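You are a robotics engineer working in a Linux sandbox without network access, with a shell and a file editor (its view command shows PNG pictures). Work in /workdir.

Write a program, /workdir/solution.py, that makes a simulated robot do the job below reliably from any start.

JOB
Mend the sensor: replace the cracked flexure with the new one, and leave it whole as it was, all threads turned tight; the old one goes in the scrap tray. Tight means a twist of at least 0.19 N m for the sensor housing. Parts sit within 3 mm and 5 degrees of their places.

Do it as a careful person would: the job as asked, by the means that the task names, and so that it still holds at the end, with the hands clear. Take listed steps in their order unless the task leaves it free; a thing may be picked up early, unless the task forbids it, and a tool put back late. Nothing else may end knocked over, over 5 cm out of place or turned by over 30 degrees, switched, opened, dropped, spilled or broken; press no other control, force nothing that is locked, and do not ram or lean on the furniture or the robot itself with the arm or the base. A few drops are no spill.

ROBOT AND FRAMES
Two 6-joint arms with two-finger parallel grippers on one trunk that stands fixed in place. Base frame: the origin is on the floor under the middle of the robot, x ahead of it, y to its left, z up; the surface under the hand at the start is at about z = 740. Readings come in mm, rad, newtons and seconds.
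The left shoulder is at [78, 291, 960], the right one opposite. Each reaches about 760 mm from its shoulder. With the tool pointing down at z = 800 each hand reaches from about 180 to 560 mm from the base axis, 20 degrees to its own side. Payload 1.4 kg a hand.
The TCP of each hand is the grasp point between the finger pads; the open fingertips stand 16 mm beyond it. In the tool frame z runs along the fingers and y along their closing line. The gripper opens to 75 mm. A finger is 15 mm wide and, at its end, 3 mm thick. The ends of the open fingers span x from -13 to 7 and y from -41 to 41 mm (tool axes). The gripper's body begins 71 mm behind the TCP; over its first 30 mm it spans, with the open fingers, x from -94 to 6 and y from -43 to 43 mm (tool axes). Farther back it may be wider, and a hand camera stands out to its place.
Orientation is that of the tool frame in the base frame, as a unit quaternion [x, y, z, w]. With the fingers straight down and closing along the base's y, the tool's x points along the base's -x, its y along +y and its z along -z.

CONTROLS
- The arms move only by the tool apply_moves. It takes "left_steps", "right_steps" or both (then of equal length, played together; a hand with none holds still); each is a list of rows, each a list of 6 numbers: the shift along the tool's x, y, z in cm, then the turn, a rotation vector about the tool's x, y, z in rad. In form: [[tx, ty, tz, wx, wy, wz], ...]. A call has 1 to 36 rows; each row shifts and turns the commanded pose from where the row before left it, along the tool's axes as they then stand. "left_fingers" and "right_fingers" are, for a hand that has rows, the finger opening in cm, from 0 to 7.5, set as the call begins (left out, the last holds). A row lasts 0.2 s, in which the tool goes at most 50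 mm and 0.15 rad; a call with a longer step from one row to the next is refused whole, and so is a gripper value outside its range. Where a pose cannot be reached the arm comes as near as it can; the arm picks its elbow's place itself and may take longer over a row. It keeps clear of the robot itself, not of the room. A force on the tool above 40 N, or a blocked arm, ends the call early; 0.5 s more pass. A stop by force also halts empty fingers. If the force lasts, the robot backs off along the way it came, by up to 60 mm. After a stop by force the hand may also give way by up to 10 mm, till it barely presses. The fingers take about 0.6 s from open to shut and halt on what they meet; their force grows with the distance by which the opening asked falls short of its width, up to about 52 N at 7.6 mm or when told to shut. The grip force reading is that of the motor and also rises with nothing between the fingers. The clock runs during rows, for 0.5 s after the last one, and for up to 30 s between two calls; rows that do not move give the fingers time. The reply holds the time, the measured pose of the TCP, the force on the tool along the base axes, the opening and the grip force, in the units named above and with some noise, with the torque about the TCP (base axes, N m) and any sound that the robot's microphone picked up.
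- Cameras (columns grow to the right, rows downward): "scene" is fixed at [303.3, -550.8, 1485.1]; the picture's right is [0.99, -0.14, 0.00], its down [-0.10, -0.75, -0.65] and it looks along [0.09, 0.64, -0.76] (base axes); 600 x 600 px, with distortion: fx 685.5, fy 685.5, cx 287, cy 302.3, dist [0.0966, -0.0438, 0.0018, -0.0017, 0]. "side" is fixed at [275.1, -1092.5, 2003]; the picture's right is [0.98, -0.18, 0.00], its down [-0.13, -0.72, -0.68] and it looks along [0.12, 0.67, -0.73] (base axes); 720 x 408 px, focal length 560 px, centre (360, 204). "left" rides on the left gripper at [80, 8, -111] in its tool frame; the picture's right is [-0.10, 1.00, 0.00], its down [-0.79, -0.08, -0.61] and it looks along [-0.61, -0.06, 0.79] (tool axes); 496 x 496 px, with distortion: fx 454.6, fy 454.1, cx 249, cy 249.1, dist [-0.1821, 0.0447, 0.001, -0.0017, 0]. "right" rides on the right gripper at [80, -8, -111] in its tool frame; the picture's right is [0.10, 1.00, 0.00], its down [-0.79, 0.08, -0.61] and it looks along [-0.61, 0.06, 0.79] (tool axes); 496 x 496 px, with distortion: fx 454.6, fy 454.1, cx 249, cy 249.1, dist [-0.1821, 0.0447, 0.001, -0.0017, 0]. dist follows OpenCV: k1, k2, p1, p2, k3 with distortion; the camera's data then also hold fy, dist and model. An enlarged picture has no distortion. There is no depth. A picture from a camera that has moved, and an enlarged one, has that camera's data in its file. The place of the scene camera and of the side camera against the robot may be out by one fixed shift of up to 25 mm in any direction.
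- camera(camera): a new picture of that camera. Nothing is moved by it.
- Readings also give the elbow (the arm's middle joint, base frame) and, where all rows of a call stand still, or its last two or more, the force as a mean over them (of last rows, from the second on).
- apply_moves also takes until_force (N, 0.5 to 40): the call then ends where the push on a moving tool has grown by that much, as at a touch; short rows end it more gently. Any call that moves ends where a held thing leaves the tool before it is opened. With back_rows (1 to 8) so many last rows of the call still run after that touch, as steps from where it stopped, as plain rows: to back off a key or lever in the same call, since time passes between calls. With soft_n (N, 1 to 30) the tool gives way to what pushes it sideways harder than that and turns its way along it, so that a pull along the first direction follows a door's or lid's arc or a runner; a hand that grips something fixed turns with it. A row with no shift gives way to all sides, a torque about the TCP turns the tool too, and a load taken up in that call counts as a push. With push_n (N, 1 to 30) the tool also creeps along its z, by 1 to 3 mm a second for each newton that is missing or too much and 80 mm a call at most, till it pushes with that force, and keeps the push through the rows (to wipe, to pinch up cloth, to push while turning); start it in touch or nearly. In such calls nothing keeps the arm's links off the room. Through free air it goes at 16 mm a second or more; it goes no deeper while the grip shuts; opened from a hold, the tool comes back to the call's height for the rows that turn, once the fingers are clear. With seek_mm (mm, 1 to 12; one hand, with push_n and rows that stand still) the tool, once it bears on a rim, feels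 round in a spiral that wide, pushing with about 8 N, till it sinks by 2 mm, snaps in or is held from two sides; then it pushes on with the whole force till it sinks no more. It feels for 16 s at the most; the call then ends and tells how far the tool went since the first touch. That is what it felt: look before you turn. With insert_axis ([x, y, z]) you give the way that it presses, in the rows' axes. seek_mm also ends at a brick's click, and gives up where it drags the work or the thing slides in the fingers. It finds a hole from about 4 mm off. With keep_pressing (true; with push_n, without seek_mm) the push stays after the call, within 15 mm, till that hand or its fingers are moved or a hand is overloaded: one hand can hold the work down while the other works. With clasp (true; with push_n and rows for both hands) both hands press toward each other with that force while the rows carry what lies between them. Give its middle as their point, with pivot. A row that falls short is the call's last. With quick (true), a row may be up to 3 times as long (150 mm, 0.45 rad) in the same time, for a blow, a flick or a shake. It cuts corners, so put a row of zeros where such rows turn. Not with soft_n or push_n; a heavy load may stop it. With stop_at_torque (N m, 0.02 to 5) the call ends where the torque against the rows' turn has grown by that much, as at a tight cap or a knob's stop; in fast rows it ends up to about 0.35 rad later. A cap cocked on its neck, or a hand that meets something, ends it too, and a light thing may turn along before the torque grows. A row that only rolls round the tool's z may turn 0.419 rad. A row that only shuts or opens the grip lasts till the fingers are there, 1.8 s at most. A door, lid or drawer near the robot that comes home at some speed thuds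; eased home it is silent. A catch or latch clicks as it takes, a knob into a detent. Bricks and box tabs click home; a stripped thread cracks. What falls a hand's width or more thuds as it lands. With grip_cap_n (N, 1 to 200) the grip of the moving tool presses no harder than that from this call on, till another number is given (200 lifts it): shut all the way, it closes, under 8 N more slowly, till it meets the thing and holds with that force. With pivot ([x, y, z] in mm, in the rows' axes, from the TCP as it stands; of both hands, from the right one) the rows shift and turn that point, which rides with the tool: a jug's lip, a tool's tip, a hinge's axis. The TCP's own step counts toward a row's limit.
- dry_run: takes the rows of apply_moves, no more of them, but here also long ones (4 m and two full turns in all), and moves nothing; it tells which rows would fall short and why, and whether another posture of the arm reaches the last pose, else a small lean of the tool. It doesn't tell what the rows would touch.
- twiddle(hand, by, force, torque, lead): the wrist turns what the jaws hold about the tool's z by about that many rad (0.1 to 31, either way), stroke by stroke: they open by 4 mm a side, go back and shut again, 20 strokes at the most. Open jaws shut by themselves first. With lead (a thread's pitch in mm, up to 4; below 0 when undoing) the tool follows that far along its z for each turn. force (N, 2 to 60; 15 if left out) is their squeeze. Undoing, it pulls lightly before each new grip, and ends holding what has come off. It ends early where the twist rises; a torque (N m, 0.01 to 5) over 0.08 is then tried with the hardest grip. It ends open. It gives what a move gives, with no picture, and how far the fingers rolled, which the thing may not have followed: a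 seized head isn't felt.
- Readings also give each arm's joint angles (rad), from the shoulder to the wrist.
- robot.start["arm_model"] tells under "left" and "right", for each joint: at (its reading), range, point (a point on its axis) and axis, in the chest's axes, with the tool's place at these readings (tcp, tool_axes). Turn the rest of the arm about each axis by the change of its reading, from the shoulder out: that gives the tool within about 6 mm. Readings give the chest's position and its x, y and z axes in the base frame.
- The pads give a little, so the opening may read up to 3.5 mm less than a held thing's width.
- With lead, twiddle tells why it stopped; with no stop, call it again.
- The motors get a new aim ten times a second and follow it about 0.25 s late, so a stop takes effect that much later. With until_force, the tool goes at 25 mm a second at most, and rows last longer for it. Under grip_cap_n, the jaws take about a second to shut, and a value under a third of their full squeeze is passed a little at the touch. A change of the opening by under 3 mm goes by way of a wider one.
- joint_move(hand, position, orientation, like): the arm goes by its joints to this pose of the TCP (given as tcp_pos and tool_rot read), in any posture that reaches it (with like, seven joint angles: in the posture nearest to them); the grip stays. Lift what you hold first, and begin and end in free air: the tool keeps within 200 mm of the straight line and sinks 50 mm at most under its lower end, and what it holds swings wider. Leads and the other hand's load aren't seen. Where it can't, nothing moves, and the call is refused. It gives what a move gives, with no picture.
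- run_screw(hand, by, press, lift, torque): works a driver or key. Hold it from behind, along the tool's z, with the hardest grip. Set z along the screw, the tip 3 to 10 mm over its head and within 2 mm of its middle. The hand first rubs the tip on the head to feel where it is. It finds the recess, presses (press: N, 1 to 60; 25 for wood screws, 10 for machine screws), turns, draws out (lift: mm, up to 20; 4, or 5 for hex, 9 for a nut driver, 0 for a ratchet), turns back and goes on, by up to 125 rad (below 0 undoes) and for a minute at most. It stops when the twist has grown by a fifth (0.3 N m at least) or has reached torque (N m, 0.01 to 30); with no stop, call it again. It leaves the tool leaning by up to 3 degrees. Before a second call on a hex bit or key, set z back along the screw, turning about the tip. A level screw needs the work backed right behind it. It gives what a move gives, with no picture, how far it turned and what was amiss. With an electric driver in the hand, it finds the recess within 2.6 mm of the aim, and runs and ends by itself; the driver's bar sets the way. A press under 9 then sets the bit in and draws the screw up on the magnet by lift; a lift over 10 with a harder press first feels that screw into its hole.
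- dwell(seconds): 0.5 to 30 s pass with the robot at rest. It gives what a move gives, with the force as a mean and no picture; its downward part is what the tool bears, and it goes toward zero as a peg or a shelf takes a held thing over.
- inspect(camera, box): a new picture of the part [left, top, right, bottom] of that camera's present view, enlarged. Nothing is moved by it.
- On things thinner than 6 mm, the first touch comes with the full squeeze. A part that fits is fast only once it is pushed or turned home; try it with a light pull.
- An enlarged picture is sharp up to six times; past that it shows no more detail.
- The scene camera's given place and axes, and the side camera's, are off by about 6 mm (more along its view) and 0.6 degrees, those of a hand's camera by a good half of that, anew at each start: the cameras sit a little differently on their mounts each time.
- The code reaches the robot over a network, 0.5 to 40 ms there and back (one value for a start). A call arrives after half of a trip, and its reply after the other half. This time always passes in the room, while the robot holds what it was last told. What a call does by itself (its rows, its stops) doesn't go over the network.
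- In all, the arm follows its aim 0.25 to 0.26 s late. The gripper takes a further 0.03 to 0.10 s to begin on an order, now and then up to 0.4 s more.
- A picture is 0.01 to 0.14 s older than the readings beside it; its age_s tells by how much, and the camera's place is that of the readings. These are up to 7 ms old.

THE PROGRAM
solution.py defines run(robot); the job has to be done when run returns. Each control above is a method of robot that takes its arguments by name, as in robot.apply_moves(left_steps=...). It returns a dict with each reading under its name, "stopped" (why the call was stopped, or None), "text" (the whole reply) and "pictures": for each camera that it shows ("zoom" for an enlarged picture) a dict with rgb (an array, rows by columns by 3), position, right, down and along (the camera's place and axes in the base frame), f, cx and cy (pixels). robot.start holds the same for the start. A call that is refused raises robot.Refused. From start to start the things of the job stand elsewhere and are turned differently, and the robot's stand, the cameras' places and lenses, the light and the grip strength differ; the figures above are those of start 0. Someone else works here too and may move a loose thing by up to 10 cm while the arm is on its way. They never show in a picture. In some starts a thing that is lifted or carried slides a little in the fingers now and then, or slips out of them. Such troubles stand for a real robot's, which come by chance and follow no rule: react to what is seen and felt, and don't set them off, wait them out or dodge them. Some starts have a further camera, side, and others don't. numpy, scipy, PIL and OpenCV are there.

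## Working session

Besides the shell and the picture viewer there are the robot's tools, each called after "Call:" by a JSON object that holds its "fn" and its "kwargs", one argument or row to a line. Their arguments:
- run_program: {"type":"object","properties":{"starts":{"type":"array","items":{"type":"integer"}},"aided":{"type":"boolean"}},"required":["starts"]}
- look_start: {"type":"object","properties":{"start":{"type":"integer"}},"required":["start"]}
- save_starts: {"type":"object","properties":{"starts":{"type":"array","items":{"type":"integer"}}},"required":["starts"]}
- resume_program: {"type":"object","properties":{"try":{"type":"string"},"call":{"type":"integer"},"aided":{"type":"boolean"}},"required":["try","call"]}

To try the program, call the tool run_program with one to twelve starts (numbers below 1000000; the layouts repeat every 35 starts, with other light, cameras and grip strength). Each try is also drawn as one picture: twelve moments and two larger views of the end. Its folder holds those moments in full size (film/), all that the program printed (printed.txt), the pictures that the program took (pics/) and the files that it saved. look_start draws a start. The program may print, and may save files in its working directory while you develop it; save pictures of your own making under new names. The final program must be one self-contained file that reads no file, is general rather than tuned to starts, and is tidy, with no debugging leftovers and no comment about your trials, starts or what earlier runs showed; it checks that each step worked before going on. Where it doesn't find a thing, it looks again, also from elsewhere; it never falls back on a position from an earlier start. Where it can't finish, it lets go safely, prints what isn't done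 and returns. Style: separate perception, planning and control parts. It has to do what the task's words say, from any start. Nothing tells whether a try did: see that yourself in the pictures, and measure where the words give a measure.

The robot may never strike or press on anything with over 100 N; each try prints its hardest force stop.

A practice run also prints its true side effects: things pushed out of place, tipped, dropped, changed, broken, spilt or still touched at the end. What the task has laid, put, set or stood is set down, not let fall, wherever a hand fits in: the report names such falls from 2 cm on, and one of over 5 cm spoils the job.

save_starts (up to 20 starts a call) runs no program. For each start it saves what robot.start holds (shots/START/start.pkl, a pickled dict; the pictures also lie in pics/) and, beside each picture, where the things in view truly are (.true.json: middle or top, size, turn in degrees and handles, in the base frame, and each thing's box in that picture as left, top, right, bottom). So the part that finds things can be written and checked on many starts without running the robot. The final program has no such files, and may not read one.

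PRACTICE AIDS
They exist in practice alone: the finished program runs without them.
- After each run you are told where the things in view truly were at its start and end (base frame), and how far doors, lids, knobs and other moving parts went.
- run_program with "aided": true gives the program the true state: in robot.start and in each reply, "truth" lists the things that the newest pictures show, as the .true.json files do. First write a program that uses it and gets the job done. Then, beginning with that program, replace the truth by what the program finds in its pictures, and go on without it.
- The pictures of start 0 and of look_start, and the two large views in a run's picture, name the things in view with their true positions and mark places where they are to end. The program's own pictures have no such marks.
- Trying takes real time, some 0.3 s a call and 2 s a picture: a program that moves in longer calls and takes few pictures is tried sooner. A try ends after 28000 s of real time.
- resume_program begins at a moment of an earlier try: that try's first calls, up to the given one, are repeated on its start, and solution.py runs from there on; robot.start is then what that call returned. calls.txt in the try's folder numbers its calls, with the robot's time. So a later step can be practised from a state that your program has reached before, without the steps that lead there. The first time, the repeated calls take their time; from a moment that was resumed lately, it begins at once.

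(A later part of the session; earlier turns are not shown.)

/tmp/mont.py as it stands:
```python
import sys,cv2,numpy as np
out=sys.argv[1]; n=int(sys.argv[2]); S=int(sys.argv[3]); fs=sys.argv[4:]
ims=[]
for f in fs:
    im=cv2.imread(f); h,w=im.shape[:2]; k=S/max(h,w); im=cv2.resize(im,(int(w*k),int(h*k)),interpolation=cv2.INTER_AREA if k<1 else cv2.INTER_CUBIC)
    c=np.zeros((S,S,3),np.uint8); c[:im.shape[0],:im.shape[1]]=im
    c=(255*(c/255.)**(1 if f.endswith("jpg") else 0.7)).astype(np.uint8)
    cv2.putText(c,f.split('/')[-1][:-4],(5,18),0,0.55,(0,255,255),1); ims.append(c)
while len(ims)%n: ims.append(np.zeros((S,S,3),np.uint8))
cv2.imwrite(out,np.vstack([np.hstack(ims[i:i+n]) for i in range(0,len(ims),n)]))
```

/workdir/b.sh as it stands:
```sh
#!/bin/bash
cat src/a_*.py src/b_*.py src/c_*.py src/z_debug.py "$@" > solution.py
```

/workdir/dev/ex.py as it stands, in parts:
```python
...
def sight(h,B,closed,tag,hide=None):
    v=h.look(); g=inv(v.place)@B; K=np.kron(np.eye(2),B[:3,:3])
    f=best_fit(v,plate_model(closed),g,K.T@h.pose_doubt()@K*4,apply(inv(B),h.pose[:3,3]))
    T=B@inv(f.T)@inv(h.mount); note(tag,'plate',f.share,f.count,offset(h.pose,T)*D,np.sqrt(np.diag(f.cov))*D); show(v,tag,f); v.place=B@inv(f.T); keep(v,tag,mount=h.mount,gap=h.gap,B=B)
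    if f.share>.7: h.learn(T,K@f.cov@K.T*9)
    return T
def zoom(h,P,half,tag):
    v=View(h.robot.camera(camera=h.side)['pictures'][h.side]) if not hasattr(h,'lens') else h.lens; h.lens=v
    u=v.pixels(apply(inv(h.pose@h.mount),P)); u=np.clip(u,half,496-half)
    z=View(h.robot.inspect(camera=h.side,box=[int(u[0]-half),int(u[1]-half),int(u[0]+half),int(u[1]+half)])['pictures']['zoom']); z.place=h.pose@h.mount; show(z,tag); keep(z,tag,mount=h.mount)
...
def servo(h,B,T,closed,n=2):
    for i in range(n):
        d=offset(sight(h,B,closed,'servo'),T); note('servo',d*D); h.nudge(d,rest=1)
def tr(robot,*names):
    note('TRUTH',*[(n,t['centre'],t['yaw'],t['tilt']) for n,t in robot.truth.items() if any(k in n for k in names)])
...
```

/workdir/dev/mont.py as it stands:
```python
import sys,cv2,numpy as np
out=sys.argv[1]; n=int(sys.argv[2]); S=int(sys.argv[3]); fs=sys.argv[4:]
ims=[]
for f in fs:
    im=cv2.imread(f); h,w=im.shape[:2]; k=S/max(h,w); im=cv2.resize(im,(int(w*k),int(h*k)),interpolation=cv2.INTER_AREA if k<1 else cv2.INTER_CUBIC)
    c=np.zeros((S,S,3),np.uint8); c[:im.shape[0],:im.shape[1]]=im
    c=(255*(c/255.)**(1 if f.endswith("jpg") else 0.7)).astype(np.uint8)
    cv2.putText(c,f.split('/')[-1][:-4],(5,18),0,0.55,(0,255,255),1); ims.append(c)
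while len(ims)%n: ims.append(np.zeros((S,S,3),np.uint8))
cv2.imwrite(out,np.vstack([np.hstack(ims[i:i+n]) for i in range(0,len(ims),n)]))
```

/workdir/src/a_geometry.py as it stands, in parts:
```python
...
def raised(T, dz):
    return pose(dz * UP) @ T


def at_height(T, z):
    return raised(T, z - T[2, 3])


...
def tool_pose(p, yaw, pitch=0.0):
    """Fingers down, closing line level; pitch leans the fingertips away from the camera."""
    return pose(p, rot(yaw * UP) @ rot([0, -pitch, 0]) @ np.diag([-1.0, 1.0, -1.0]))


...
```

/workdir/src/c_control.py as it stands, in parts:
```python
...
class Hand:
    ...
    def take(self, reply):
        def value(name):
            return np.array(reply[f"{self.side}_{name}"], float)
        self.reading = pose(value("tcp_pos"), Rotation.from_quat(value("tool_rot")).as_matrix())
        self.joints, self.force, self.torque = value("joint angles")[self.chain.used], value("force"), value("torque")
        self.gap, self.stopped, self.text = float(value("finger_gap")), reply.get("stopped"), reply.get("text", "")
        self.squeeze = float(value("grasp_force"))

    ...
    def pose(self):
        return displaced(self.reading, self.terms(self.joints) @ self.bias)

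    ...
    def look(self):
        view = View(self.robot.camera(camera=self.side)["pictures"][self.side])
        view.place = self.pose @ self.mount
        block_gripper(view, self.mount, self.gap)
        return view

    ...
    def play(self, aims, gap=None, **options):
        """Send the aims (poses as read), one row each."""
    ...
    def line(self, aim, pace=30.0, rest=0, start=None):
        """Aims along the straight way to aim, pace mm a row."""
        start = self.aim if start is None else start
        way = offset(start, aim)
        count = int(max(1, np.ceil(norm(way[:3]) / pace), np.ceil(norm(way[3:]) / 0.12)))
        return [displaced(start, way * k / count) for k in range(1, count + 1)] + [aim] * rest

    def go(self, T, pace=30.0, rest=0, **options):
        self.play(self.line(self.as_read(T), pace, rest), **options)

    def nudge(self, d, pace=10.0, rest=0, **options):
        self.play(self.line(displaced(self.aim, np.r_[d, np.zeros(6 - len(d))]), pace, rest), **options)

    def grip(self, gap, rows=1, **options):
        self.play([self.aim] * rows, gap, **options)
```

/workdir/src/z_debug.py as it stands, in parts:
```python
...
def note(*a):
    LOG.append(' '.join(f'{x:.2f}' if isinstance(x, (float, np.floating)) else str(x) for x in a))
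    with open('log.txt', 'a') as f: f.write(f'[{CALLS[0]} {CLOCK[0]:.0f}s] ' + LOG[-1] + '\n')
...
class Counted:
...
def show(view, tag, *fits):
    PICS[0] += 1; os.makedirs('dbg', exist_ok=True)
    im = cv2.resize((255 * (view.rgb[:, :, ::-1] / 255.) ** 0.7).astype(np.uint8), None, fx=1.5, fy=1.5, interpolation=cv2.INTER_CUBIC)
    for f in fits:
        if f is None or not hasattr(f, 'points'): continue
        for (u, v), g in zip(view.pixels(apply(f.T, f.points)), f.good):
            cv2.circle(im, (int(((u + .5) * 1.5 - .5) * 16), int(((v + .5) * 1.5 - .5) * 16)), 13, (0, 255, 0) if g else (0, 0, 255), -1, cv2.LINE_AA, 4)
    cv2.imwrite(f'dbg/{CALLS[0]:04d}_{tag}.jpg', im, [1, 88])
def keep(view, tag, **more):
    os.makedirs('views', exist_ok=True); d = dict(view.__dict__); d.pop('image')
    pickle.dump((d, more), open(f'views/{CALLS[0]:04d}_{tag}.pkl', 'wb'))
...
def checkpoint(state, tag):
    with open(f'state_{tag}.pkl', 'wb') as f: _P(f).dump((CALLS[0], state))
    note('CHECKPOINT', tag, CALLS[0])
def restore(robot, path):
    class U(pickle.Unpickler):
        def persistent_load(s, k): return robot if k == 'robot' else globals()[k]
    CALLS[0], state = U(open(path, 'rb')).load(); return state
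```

View /tmp/m.png

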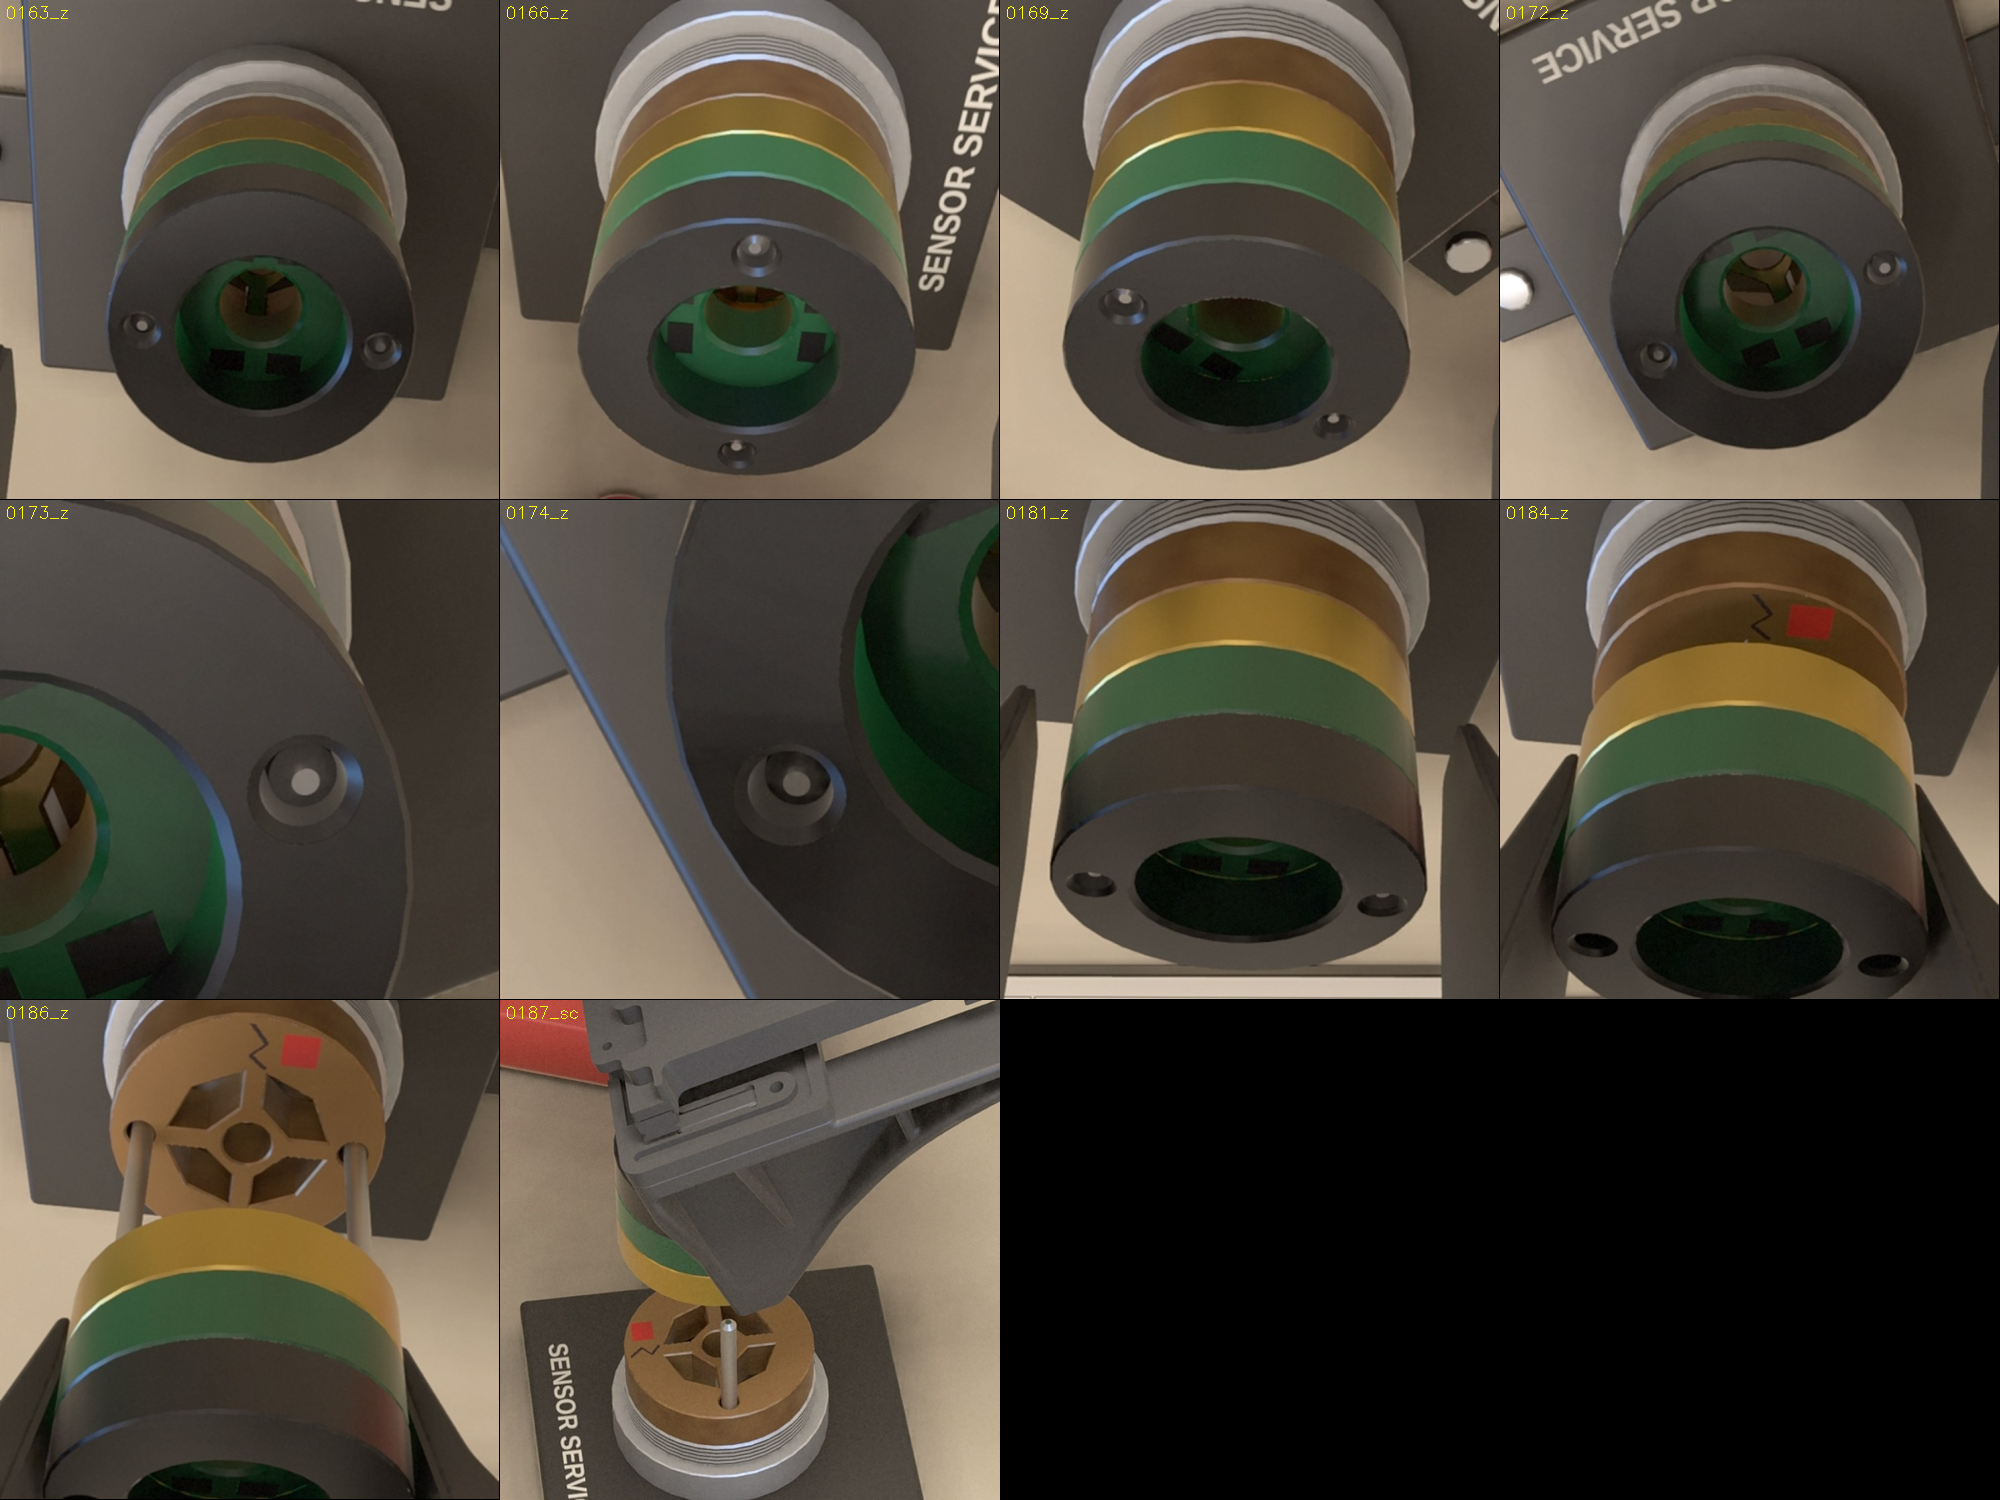

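```bash
cd /workdir; cat > dev/e9.py <<'EOF'
def lower(h,T,z,f=5):
    h.go(at_height(T,z+12),15,rest=1); h.go(at_height(T,z-10),2,until_force=f); note('lowered',h.pose[:3,3],z)
def run(robot):
    robot=Counted(robot); S=np.array([375,40,740.]); B=pose(S)
    L,R=restore(robot,'/workdir/runs/011_start0/state_j.pkl'); L.take(robot.start); R.take(robot.start)
    R.nudge(np.array([1.2,1.,0]),rest=1); sight(R,B,False,'s'); tr(robot,'brass')
    R.play(R.line(raised(R.aim,-52),3),until_force=8); R.grip(66,rows=3); robot.camera(camera='scene'); tr(robot,'pressure','brass','gauge')
    spots=[(280,100),(215,60),(290,-70),(215,-100)]
    spots=[(285,110),(215,70),(205,-110),(278,42)]
    for (z0,z1),P in zip(((806,816),(794,806),(784,794),(772,784)),spots):
        T=tool_pose([375,40,z0+17.5],0,.35); R.go(T,10,rest=1,gap=66); servo(R,B,T,False,1)
        R.grip(0,rows=6,grip_cap_n=20); R.go(at_height(T,816+28),4)
        zoom(R,R.pose[:3,3]-[0,0,30],130,'held'); 
        T=tool_pose([*P,850],0.6,.35); R.go(T); lower(R,T,757.5); R.grip(66,rows=3); R.go(at_height(T,790),10); zoom(R,[*P,750],110,'lying'); R.go(at_height(T,850))
        for yaw,pitch in ((0.7,0.1),(0,.35)):
            R.go(tool_pose(S+[0,0,96],yaw,pitch),rest=1); sight(R,B,False,'s'); zoom(R,S+[0,0,50],110,'z')
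    tr(robot,'pressure','brass','gauge','flex')
    checkpoint((L,R),'k')
    for P,yaw in (((250,0),0.5),((260,-130),0.),((330,-130),-0.3)):
        R.go(tool_pose([*P,900],yaw,0),rest=1); v=R.look(); keep(v,'wide',mount=R.mount); show(v,'wide')
EOF
./b.sh dev/ex.py dev/e9.py
```

```text
(no output)
```

Call:
{"fn": "resume_program", "kwargs": {
  "try": "011_start0",
  "call": 187,
  "aided": true
}}

```text
start 0: the program ran to its end; ended at 369 s after 87 calls; force stops 1, the hardest at 40 N; side effects: sensor stylus is still touched; picture: runs/012_start0/film.png
truly, at the start (base frame, mm): new flexure middle [312.0, -195.0, 746.0], turned 34.0 degrees; stylus middle [375.0, 40.0, 821.0], turned -90.0 degrees; sensor housing middle [375.0, 40.0, 793.0], turned -90.0 degrees; scrap tray top [381.0, 227.0, 744.0], turned -113.0 degrees; green spares board middle [335.0, -125.0, 758.0], turned -90.0 degrees; scrap tray middle [381.0, 227.0, 752.0], turned -113.0 degrees; pattern projector middle [210.0, -275.0, 771.0], turned -90.0 degrees; diffuser ring middle [292.0, -282.0, 751.0], turned -90.0 degrees; ring light middle [380.0, -282.0, 752.0], turned -90.0 degrees; marker ball middle [200.0, -340.0, 761.0], turned -90.0 degrees; grey projector board middle [340.0, -320.0, 748.0], turned -90.0 degrees; knurled nut middle [255.0, -365.0, 754.0], turned -90.0 degrees; spacer middle [310.0, -365.0, 761.0], turned -90.0 degrees; camera middle [465.0, -282.0, 766.0], turned -90.0 degrees; lens cap middle [385.0, -362.0, 752.0], turned -90.0 degrees; long lens middle [465.0, -360.0, 774.0], turned -90.0 degrees
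truly, at the end (base frame, mm): new flexure middle [312.0, -195.0, 746.0], turned 34.0 degrees; brass spacer middle [213.0, 70.0, 745.0], turned -53.0 degrees; gauge board middle [213.0, 70.0, 756.0], turned -54.0 degrees; pressure ring middle [282.0, 109.0, 745.0], turned -55.0 degrees; stylus middle [259.0, 297.0, 929.0], turned 3.0 degrees; sensor housing middle [260.0, -29.0, 769.0], turned -114.0 degrees; cracked flexure middle [209.0, -107.0, 746.0], turned -55.0 degrees; scrap tray top [381.0, 227.0, 744.0], turned -113.0 degrees; green spares board middle [335.0, -125.0, 758.0], turned -90.0 degrees; ring light middle [380.0, -282.0, 752.0], turned -90.0 degrees; diffuser ring middle [292.0, -282.0, 751.0], turned -90.0 degrees; pattern projector middle [210.0, -275.0, 771.0], turned -90.0 degrees; camera middle [465.0, -282.0, 766.0], turned -90.0 degrees; grey projector board middle [340.0, -320.0, 748.0], turned -90.0 degrees; scrap tray middle [381.0, 227.0, 752.0], turned -113.0 degrees; spacer middle [310.0, -365.0, 761.0], turned -90.0 degrees
```

```bash
cd /workdir; grep -E "until|grip_cap" runs/012_start0/trace.txt; cat runs/012_start0/log.txt; python3 dev/mont.py /tmp/m.png 4 450 runs/012_start0/dbg/*_held.jpg runs/012_start0/dbg/*_lying.jpg runs/012_start0/dbg/*_z.jpg
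```

```text
[190 272s] r  right_steps=18 until_force=8 p=[377.2  38.8 801.8] lag=[-3.7 -1.1  2.7] yaw=-0 F=[0.7 1.7 3.6] T=[ 0.2  -0.04 -0.03] gap=49.6 sq=19.4  
[196 278s] r  right_steps=6 grip_cap_n=20 right_fingers=0.0 p=[374.1  40.9 826.8] lag=[-0.9  0.5  0.7] yaw=-0 F=[ 1.3  0.9 -0.1] T=[ 0.    0.01 -0.04] gap=49.0 sq=16.4  
[201 285s] r  right_steps=12 until_force=5 p=[284.1 109.2 763.5] lag=[-1.1 -1.  17.3] yaw=34 F=[-0.2  0.9  2.1] T=[ 0.05 -0.02  0.  ] gap=49.0 sq=16.3 stopped in row 6 (right hand): the force on the tool changed by as much as was asked; the commanded pose now lies on the row's line, as far along as the tool got stopped in row 6 (right hand): the force on the tool changed by as much as was asked; the commanded pose now lies on the row's line, as far along as the tool got
[215 298s] r  right_steps=6 grip_cap_n=20 right_fingers=0.0 p=[375.8  40.4 810.6] lag=[0.1 1.5 0.4] yaw=-0 F=[0.5 0.  2.2] T=[ 0.02 -0.01  0.02] gap=49.6 sq=21.1  
[220 306s] r  right_steps=12 until_force=5 p=[215.   68.4 791.5] lag=[-0.3 -1.3 46.4] yaw=34 F=[-1.2 -2.2  0.3] T=[-0.02 -0.01 -0.02] gap=49.6 sq=20.7  
[234 321s] r  right_steps=6 grip_cap_n=20 right_fingers=0.0 p=[374.7  40.4 801.4] lag=[ 0.3  2.2 45.1] yaw=-0 F=[-0.9  0.   0.5] T=[-0.02  0.   -0.01] gap=49.3 sq=18.0  
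[239 333s] r  right_steps=12 until_force=5 p=[ 205.5 -109.7  789.1] lag=[-0.   0.5 44.8] yaw=34 F=[-0.2 -0.3  0.9] T=[-0.01  0.02 -0.06] gap=49.3 sq=17.3  
[253 349s] r  right_steps=6 grip_cap_n=20 right_fingers=0.0 p=[375.9  39.9 787.9] lag=[-0.1  1.9 43.6] yaw=-1 F=[-1.  -1.1  0.4] T=[-0.17  0.02 -0.09] gap=50.6 sq=19.5  
[258 356s] r  right_steps=23 until_force=5 p=[299.3  41.4 781.6] lag=[20.9 -0.2 35.8] yaw=31 F=[-0.1 -1.3 -0.2] T=[-0.01 -0.01  0.  ] gap=0.0 sq=40.2 stopped in row 4 (right hand): the force on the tool changed by as much as was asked; the commanded pose now lies on the row's line, as far along as the tool got stops so far: 1, the hardest at 40 N | stopped in row 4 (right hand): the force on the tool changed by as much as was asked; the commanded pose now lies on the row's line, as far along as the tool got
[189 267s] s plate 1.00 68 [-1.27  0.95  0.5  -0.2   0.12  0.13] [0.5  0.5  0.14 0.22 0.28 0.14]
[189 267s] TRUTH ('brass spacer', [377.0, 42.0, 838.0], -90.0, 0)
[192 273s] TRUTH ('brass spacer', [375.0, 40.0, 789.0], -90.0, 0) ('gauge board', [375.0, 40.0, 800.0], -90.0, 0) ('pressure ring', [375.0, 40.0, 811.0], -90.0, 0)
[194 274s] servo plate 1.00 88 [ 0.28 -0.84 -0.59 -0.18  0.02  0.03] [0.2  0.17 0.08 0.1  0.15 0.06]
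[194 274s] servo [-0.28  0.13  3.47  0.27 -0.12  0.01]
[201 285s] lowered [284.09 109.21 763.48] 757.50
[207 290s] s plate 1.00 80 [-2.09 -2.74 -1.4  -0.22 -0.33 -0.13] [0.31 0.38 0.11 0.21 0.19 0.09]
[210 292s] s plate 1.00 85 [ 0.21 -0.45 -0.43 -0.07  0.08  0.02] [0.27 0.24 0.11 0.13 0.18 0.08]
[213 294s] servo plate 1.00 87 [-0.27  0.28  0.24 -0.1  -0.13  0.15] [0.19 0.14 0.07 0.09 0.15 0.06]
[213 294s] servo [ 0.36 -1.42 -0.25  0.14 -0.29 -0.86]
[220 306s] lowered [214.96  68.41 791.55] 757.50
[226 312s] s plate 0.14 10 [ 0.11 -0.41 -0.17 -0.08 -0.05  0.02] [1.08 1.34 1.65 0.48 0.45 0.45]
[229 315s] s plate 1.00 56 [-0.53 -0.31  0.21 -0.07 -0.03 -0.08] [0.74 0.75 0.2  0.28 0.32 0.16]
[232 316s] servo plate 1.00 72 [ 0.19 -0.11  0.4  -0.08  0.08  0.03] [0.44 0.45 0.14 0.2  0.25 0.13]
[232 316s] servo [ -0.93  -2.1  -44.22   0.02  -0.5   -0.77]
[239 333s] lowered [ 205.47 -109.71  789.07] 757.50
[245 340s] s plate 0.17 14 [-3.03 -2.13 -0.84 -0.26  0.39  0.14] [1.06 1.32 1.61 0.48 0.45 0.38]
[248 342s] s plate 1.00 55 [-0.41  0.06  0.26 -0.23  0.02 -0.01] [0.73 0.74 0.2  0.28 0.32 0.16]
[251 344s] servo plate 1.00 85 [ 0.27  0.08  0.63  0.02 -0.03  0.16] [0.28 0.26 0.11 0.13 0.19 0.08]
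[251 344s] servo [  0.65  -2.25 -44.09   0.02  -0.65  -0.77]
[258 356s] lowered [299.29  41.37 781.65] 757.50
[264 361s] s plate 1.00 80 [-1.33 -2.22 -0.65 -0.05 -0.42 -0.24] [0.33 0.34 0.11 0.18 0.19 0.08]
[267 364s] s plate 1.00 82 [ 0.49 -0.47  0.37 -0.07 -0.03  0.14] [0.29 0.28 0.11 0.14 0.19 0.09]
[268 364s] TRUTH ('new flexure', [312.0, -195.0, 746.0], 34.0, 0) ('brass spacer', [213.0, 70.0, 745.0], -53.0, 0) ('gauge board', [213.0, 70.0, 756.0], -54.0, 0) ('pressure ring', [282.0, 109.0, 745.0], -55.0, 0) ('cracked flexure', [209.0, -107.0, 746.0], -55.0, 0)
[268 364s] CHECKPOINT k 268
```

View /tmp/m.png

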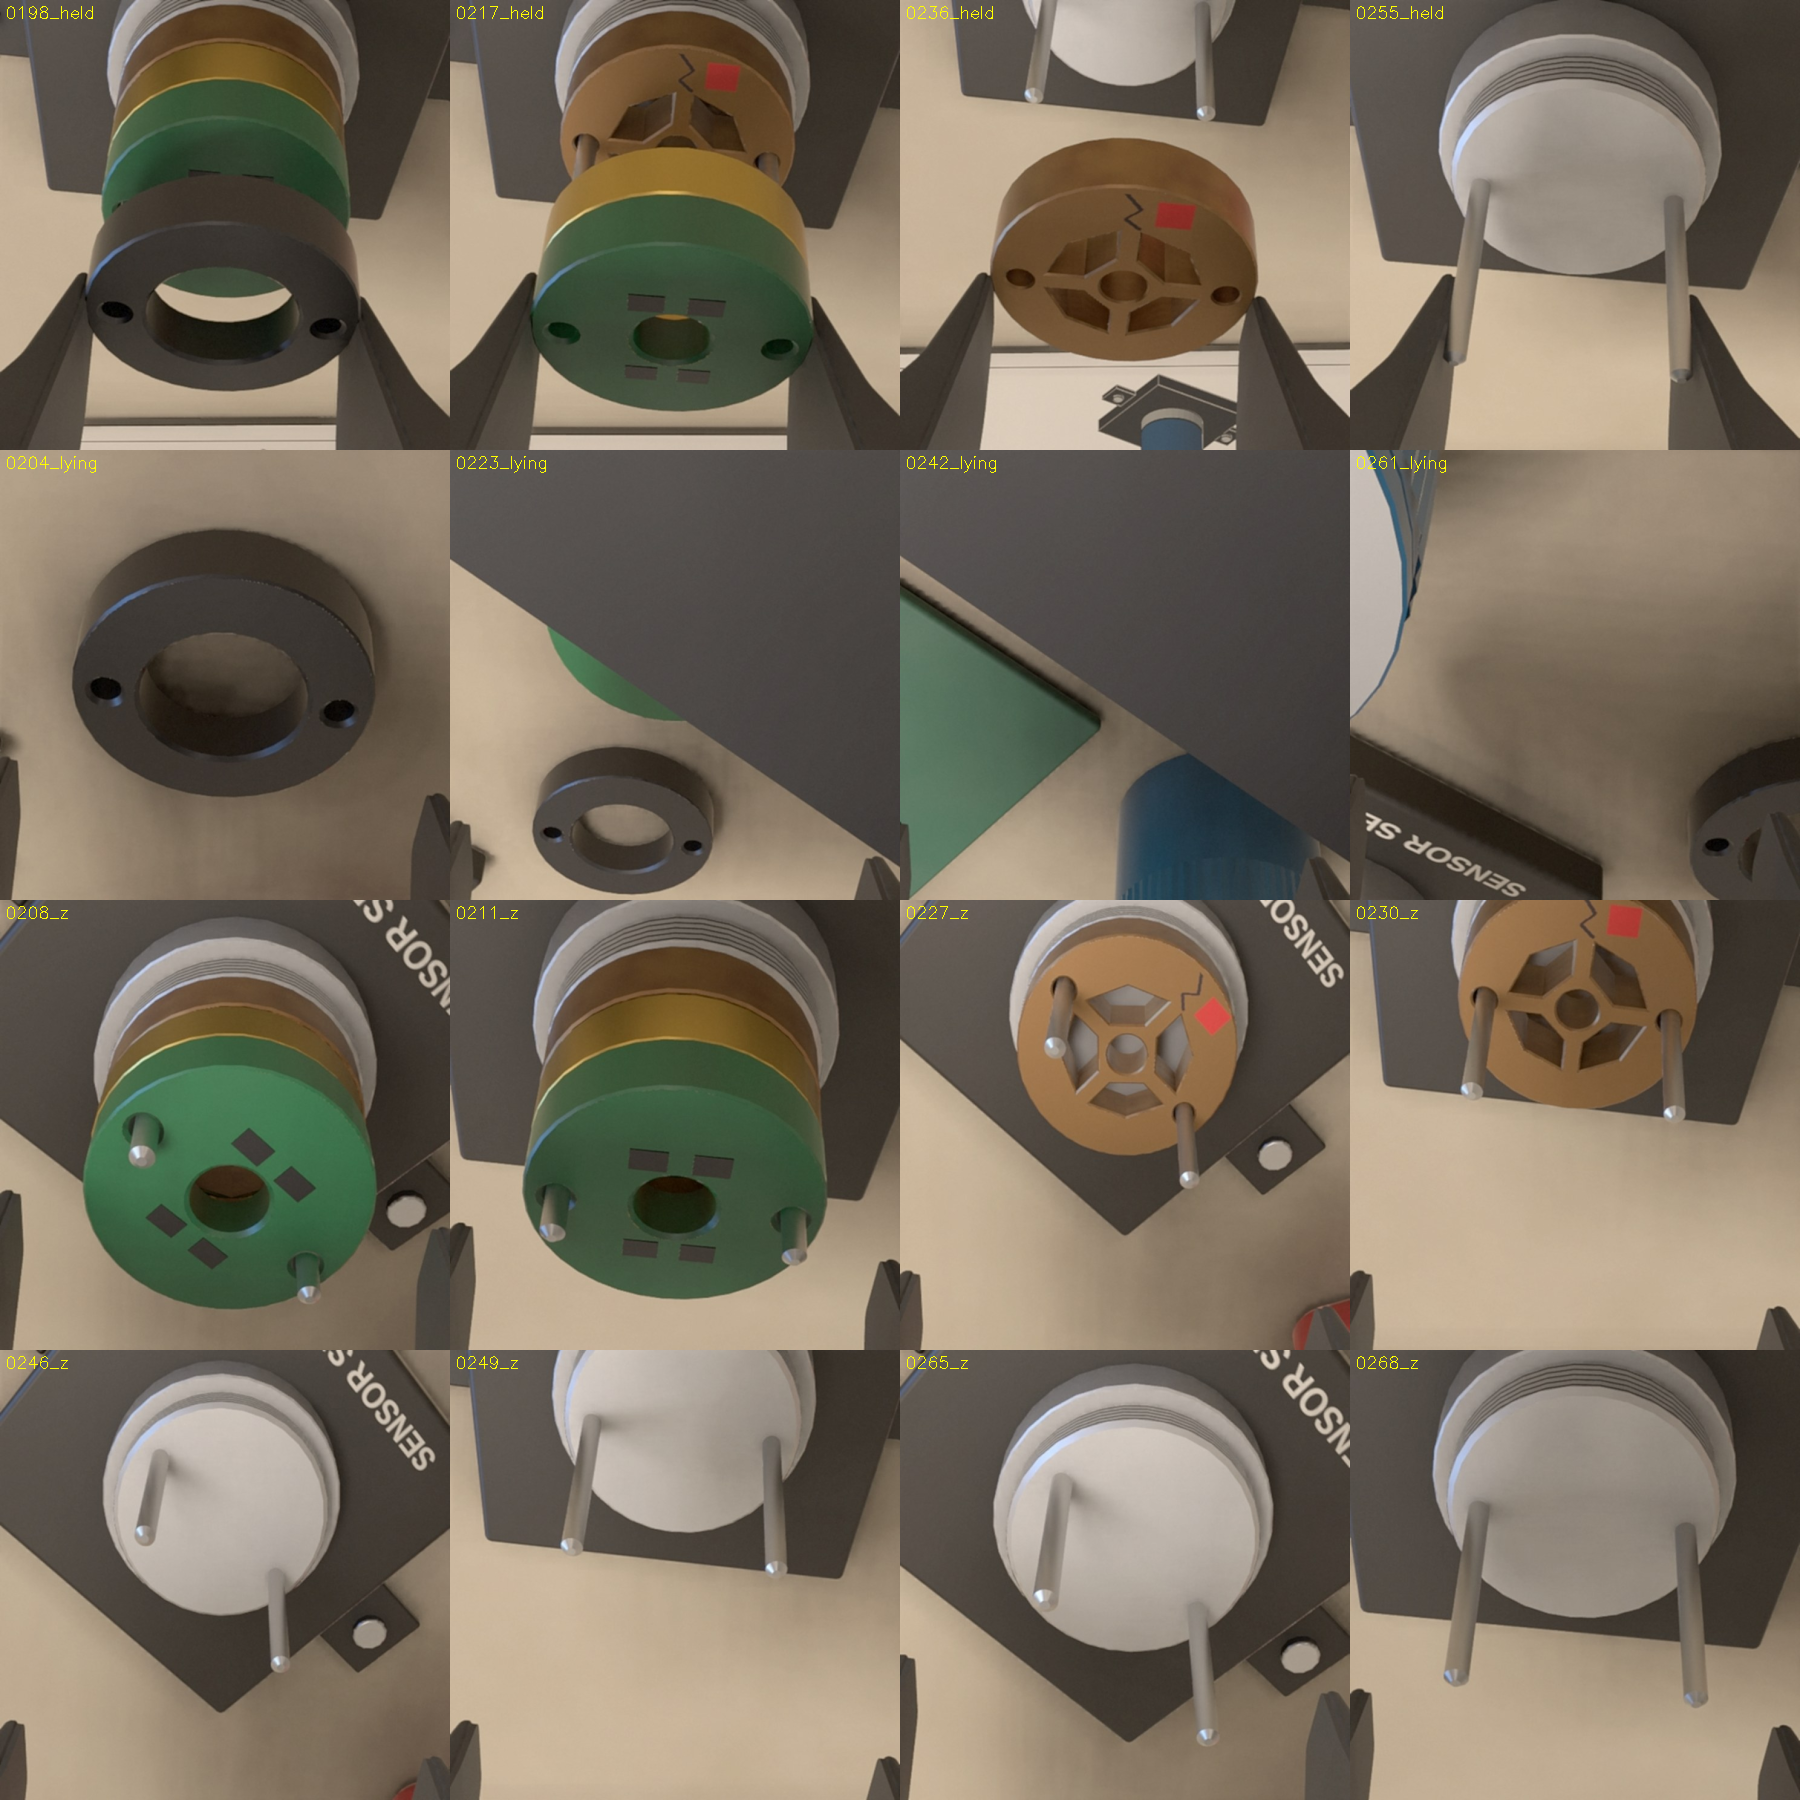

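```bash
cd /workdir; sed -n '/^\[216/,/^\[226/p' runs/012_start0/trace.txt; sed -n '/^\[217/,/^\[226/p' runs/012_start0/trace.txt | head -12; grep -E "^\[(218|219|220|221|222) " runs/012_start0/trace.txt; sed -n 216,224p runs/012_start0/calls.txt | cut -c1-300; python3 dev/mont.py /tmp/m.png 3 600 runs/012_start0/dbg/*_wide.jpg runs/012_start0/film/* | head; ls runs/012_start0/film
```

```text
[216 300s] r  right_steps=9 p=[375.6  40.8 838.9] lag=[ 0.2  0.5 -4.1] yaw=-0 F=[ 2.   1.8 -3.7] T=[ 0.02 -0.02 -0.03] gap=49.6 sq=20.7  
[218 302s] r  right_steps=6 p=[214.6  67.  849.3] lag=[-0.6 -3.1  0.5] yaw=34 F=[ 0.7  3.7 -4.3] T=[ 0.    0.   -0.05] gap=49.6 sq=20.9  
[219 303s] r  right_steps=7 p=[214.5  68.7 792.5] lag=[-0.7 -1.3 24.8] yaw=34 F=[-0.4  1.3  1.1] T=[-0.07 -0.01  0.  ] gap=49.6 sq=20.1  right hand out of reach, approached as far as the arm can: row 5 (row 5: the arm would meet the robot's body; short by 9.0 mm and 0.0 rad)
[220 306s] r  right_steps=12 until_force=5 p=[215.   68.4 791.5] lag=[-0.3 -1.3 46.4] yaw=34 F=[-1.2 -2.2  0.3] T=[-0.02 -0.01 -0.02] gap=49.6 sq=20.7  
[221 308s] r  right_steps=3 right_fingers=6.6 p=[214.8  68.9 791.6] lag=[-0.5 -0.8 46.4] yaw=34 F=[0.8 1.8 0.6] T=[-0.02  0.09 -0.02] gap=65.6 sq=0.0  
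[222 309s] r  right_steps=5 p=[215.1  71.5 831.7] lag=[-0.2  1.5 43.7] yaw=35 F=[ 0.3 -0.8 -1.7] T=[ 0.02 -0.05  0.05] gap=65.6 sq=0.0  
[224 310s] r  right_steps=3 p=[218.   71.1 892.9] lag=[ 2.5  1.  44.5] yaw=35 F=[ 0.3 -0.3 -1.4] T=[ 0.05 -0.01 -0.01] gap=65.6 sq=0.0  
[225 312s] r  right_steps=7 p=[377.7  42.3 878.2] lag=[ 1.4  1.3 43. ] yaw=40 F=[7.6 8.3 0.4] T=[-0.08  0.02 -0.01] gap=65.6 sq=0.0  
[228 315s] r  right_steps=8 p=[376.1  42.1 877.7] lag=[ 0.4  1.8 43. ] yaw=1 F=[3.9 4.5 0.1] T=[ 0.05  0.05 -0.02] gap=65.6 sq=0.1  
[231 316s] r  right_steps=5 right_fingers=6.6 p=[375.7  42.2 845.3] lag=[ 0.2  2.1 45.3] yaw=1 F=[2.6 2.  1.4] T=[-0.04  0.06  0.03] gap=65.6 sq=0.1  
[233 318s] r  right_steps=6 p=[373.5  40.9 802.4] lag=[-0.9  2.7 46.1] yaw=-0 F=[ 0.1 -0.9  1.7] T=[-0.02  0.08  0.04] gap=65.6 sq=0.1  
[234 321s] r  right_steps=6 grip_cap_n=20 right_fingers=0.0 p=[374.7  40.4 801.4] lag=[ 0.3  2.2 45.1] yaw=-0 F=[-0.9  0.   0.5] T=[-0.02  0.   -0.01] gap=49.3 sq=18.0  
[235 326s] r  right_steps=22 p=[376.5  42.4 884.1] lag=[ 0.8  2.1 41.3] yaw=-0 F=[-2.1 -3.5 -3.9] T=[ 0.03 -0.06  0.02] gap=49.3 sq=17.0  
[237 328s] r  right_steps=8 p=[ 208.5 -106.9  893.8] lag=[ 2.7  3.1 45.4] yaw=34 F=[ 2.5  2.2 -0.3] T=[ 0.02 -0.03 -0.06] gap=49.3 sq=17.7  
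[238 330s] r  right_steps=7 p=[ 205.2 -108.9  811.6] lag=[-0.5  1.2 45.1] yaw=34 F=[-0.6 -0.5  0.4] T=[-0.06 -0.02 -0.02] gap=49.3 sq=17.7  
[239 333s] r  right_steps=12 until_force=5 p=[ 205.5 -109.7  789.1] lag=[-0.   0.5 44.8] yaw=34 F=[-0.2 -0.3  0.9] T=[-0.01  0.02 -0.06] gap=49.3 sq=17.3  
[240 334s] r  right_steps=3 right_fingers=6.6 p=[ 208.9 -110.5  789.6] lag=[ 3.4 -0.2 45.3] yaw=34 F=[ 3.  -0.8  0.7] T=[-0.02  0.12 -0.04] gap=66.2 sq=0.1  
[241 336s] r  right_steps=5 p=[ 207.2 -108.7  831.5] lag=[ 1.5  1.4 44. ] yaw=35 F=[ 0.  -1.5 -3. ] T=[ 0.01 -0.11 -0.04] gap=66.2 sq=0.0  
[243 337s] r  right_steps=3 p=[ 209.  -107.9  892.6] lag=[ 3.2  2.2 44.1] yaw=35 F=[ 0.3 -0.2 -2.6] T=[ 0.01 -0.08  0.01] gap=66.2 sq=0.0  
[244 340s] r  right_steps=9 p=[375.3  41.5 876.2] lag=[-0.8  0.7 41.2] yaw=40 F=[7.  8.2 0.5] T=[-0.1   0.03 -0.09] gap=66.2 sq=0.1  
[247 342s] r  right_steps=8 p=[376.2  43.2 875.8] lag=[ 0.5  3.  41. ] yaw=1 F=[-0.6 -1.2 -0.5] T=[0.03 0.03 0.03] gap=66.2 sq=0.0  
[250 344s] r  right_steps=6 right_fingers=6.6 p=[374.1  42.2 833. ] lag=[-1.4  2.1 45. ] yaw=1 F=[-0.5 -0.8  1.5] T=[0.   0.02 0.05] gap=66.2 sq=0.0  
[252 346s] r  right_steps=6 p=[375.   39.9 787.7] lag=[-1.   1.9 43.3] yaw=-0 F=[-1.7 -3.   2.5] T=[-0.02  0.05  0.06] gap=66.2 sq=0.1  
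[253 349s] r  right_steps=6 grip_cap_n=20 right_fingers=0.0 p=[375.9  39.9 787.9] lag=[-0.1  1.9 43.6] yaw=-1 F=[-1.  -1.1  0.4] T=[-0.17  0.02 -0.09] gap=50.6 sq=19.5  
[254 351s] r  right_steps=25 p=[376.9  40.7 812.2] lag=[  1.5   0.2 -31.1] yaw=-1 F=[ 0.2 -0.2  0.7] T=[-0.2   0.06 -0.05] gap=42.9 sq=20.2 stopped in row 9 (right hand): the held thing left the tool; the commanded pose is now the measured one stopped in row 9 (right hand): the held thing left the tool; the commanded pose is now the measured one
[256 352s] r  right_steps=6 p=[365.1  38.9 820.7] lag=[ 85.5  -3.1 -29.9] yaw=12 F=[-0.7 -7.9 -5.7] T=[ 0.35 -0.02  0.19] gap=42.2 sq=17.0 stopped in row 4 (right hand): the force on the tool passed its limit at 40 N (the readings are from after the stop); the commanded pose is now the measured one stops so far: 1, the hardest at 40 N | stopped in row 4 (right hand): the force on the tool passed its limit at 40 N (the readings are from after the stop); the commanded pose is now the measured one
[257 354s] r  right_steps=8 p=[301.4  41.8 784. ] lag=[23.   0.  15.6] yaw=31 F=[ 2.3  4.3 -1.9] T=[0.01 0.06 0.  ] gap=24.6 sq=0.0 stopped in row 8 (right hand): the held thing left the tool; the commanded pose is now the measured one stops so far: 1, the hardest at 40 N | stopped in row 8 (right hand): the held thing left the tool; the commanded pose is now the measured one
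[258 356s] r  right_steps=23 until_force=5 p=[299.3  41.4 781.6] lag=[20.9 -0.2 35.8] yaw=31 F=[-0.1 -1.3 -0.2] T=[-0.01 -0.01  0.  ] gap=0.0 sq=40.2 stopped in row 4 (right hand): the force on the tool changed by as much as was asked; the commanded pose now lies on the row's line, as far along as the tool got stops so far: 1, the hardest at 40 N | stopped in row 4 (right hand): the force on the tool changed by as much as was asked; the commanded pose now lies on the row's line, as far along as the tool got
[259 357s] r  right_steps=3 right_fingers=6.6 p=[300.4  42.  782.1] lag=[1.1 0.6 0.4] yaw=31 F=[-1.8 -2.3 -0.4] T=[ 0.   -0.02  0.03] gap=65.6 sq=0.0  stops so far: 1, the hardest at 40 N
[260 358s] r  right_steps=3 p=[279.7  42.6 789.7] lag=[1.4 0.5 0.5] yaw=34 F=[ 3.7  6.1 -2.6] T=[-0.01  0.    0.  ] gap=65.6 sq=0.1  stops so far: 1, the hardest at 40 N
[262 360s] r  right_steps=3 p=[278.2  41.7 847.6] lag=[-0.  -0.4 -1.6] yaw=35 F=[ 1.3  1.4 -2. ] T=[ 0.02 -0.07  0.01] gap=65.6 sq=0.1  stops so far: 1, the hardest at 40 N
[263 361s] r  right_steps=5 p=[376.8  40.4 838.7] lag=[1.4 0.2 3.4] yaw=40 F=[1.1 0.6 2.1] T=[ 0.   -0.03 -0.01] gap=65.6 sq=0.0  stops so far: 1, the hardest at 40 N
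[266 364s] r  right_steps=8 p=[375.4  40.3 834.8] lag=[ 0.1  0.2 -0.3] yaw=0 F=[-2.8 -4.1 -1.6] T=[0.07 0.06 0.07] gap=65.6 sq=0.0  stops so far: 1, the hardest at 40 N
[269 366s] r  right_steps=7 p=[251.4  -0.6 898.4] lag=[ 1.3 -0.4 -0.6] yaw=28 F=[ 2.3  3.  -1.4] T=[ 0.03 -0.1  -0.01] gap=65.6 sq=0.0  stops so far: 1, the hardest at 40 N
[271 368s] r  right_steps=6 p=[ 260.4 -132.   898.9] lag=[ 0.5 -1.7 -0.3] yaw=0 F=[ 4.5  2.5 -0.3] T=[-0.06  0.    0.03] gap=65.6 sq=0.1  stops so far: 1, the hardest at 40 N
[273 369s] r  right_steps=4 p=[ 331.6 -131.5  898.3] lag=[ 1.6 -1.4 -0.9] yaw=-17 F=[-2.7 -2.6 -0.5] T=[-0.04 -0.01  0.06] gap=65.6 sq=0.1  stops so far: 1, the hardest at 40 N
[218 302s] r  right_steps=6 p=[214.6  67.  849.3] lag=[-0.6 -3.1  0.5] yaw=34 F=[ 0.7  3.7 -4.3] T=[ 0.    0.   -0.05] gap=49.6 sq=20.9  
[219 303s] r  right_steps=7 p=[214.5  68.7 792.5] lag=[-0.7 -1.3 24.8] yaw=34 F=[-0.4  1.3  1.1] T=[-0.07 -0.01  0.  ] gap=49.6 sq=20.1  right hand out of reach, approached as far as the arm can: row 5 (row 5: the arm would meet the robot's body; short by 9.0 mm and 0.0 rad)
[220 306s] r  right_steps=12 until_force=5 p=[215.   68.4 791.5] lag=[-0.3 -1.3 46.4] yaw=34 F=[-1.2 -2.2  0.3] T=[-0.02 -0.01 -0.02] gap=49.6 sq=20.7  
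[221 308s] r  right_steps=3 right_fingers=6.6 p=[214.8  68.9 791.6] lag=[-0.5 -0.8 46.4] yaw=34 F=[0.8 1.8 0.6] T=[-0.02  0.09 -0.02] gap=65.6 sq=0.0  
[222 309s] r  right_steps=5 p=[215.1  71.5 831.7] lag=[-0.2  1.5 43.7] yaw=35 F=[ 0.3 -0.8 -1.7] T=[ 0.02 -0.05  0.05] gap=65.6 sq=0.0  
216 299.9 s apply_moves
217 300.0 s inspect
218 301.8 s apply_moves
219 303.3 s apply_moves
220 306.3 s apply_moves
221 307.6 s apply_moves
222 309.2 s apply_moves
223 309.2 s inspect
224 310.4 s apply_moves
00_228s.png
01_240s.png
02_254s.png
03_267s.png
04_273s.png
05_287s.png
06_287s.png
07_303s.png
08_321s.png
09_340s.png
10_358s.png
11_369s.png
```

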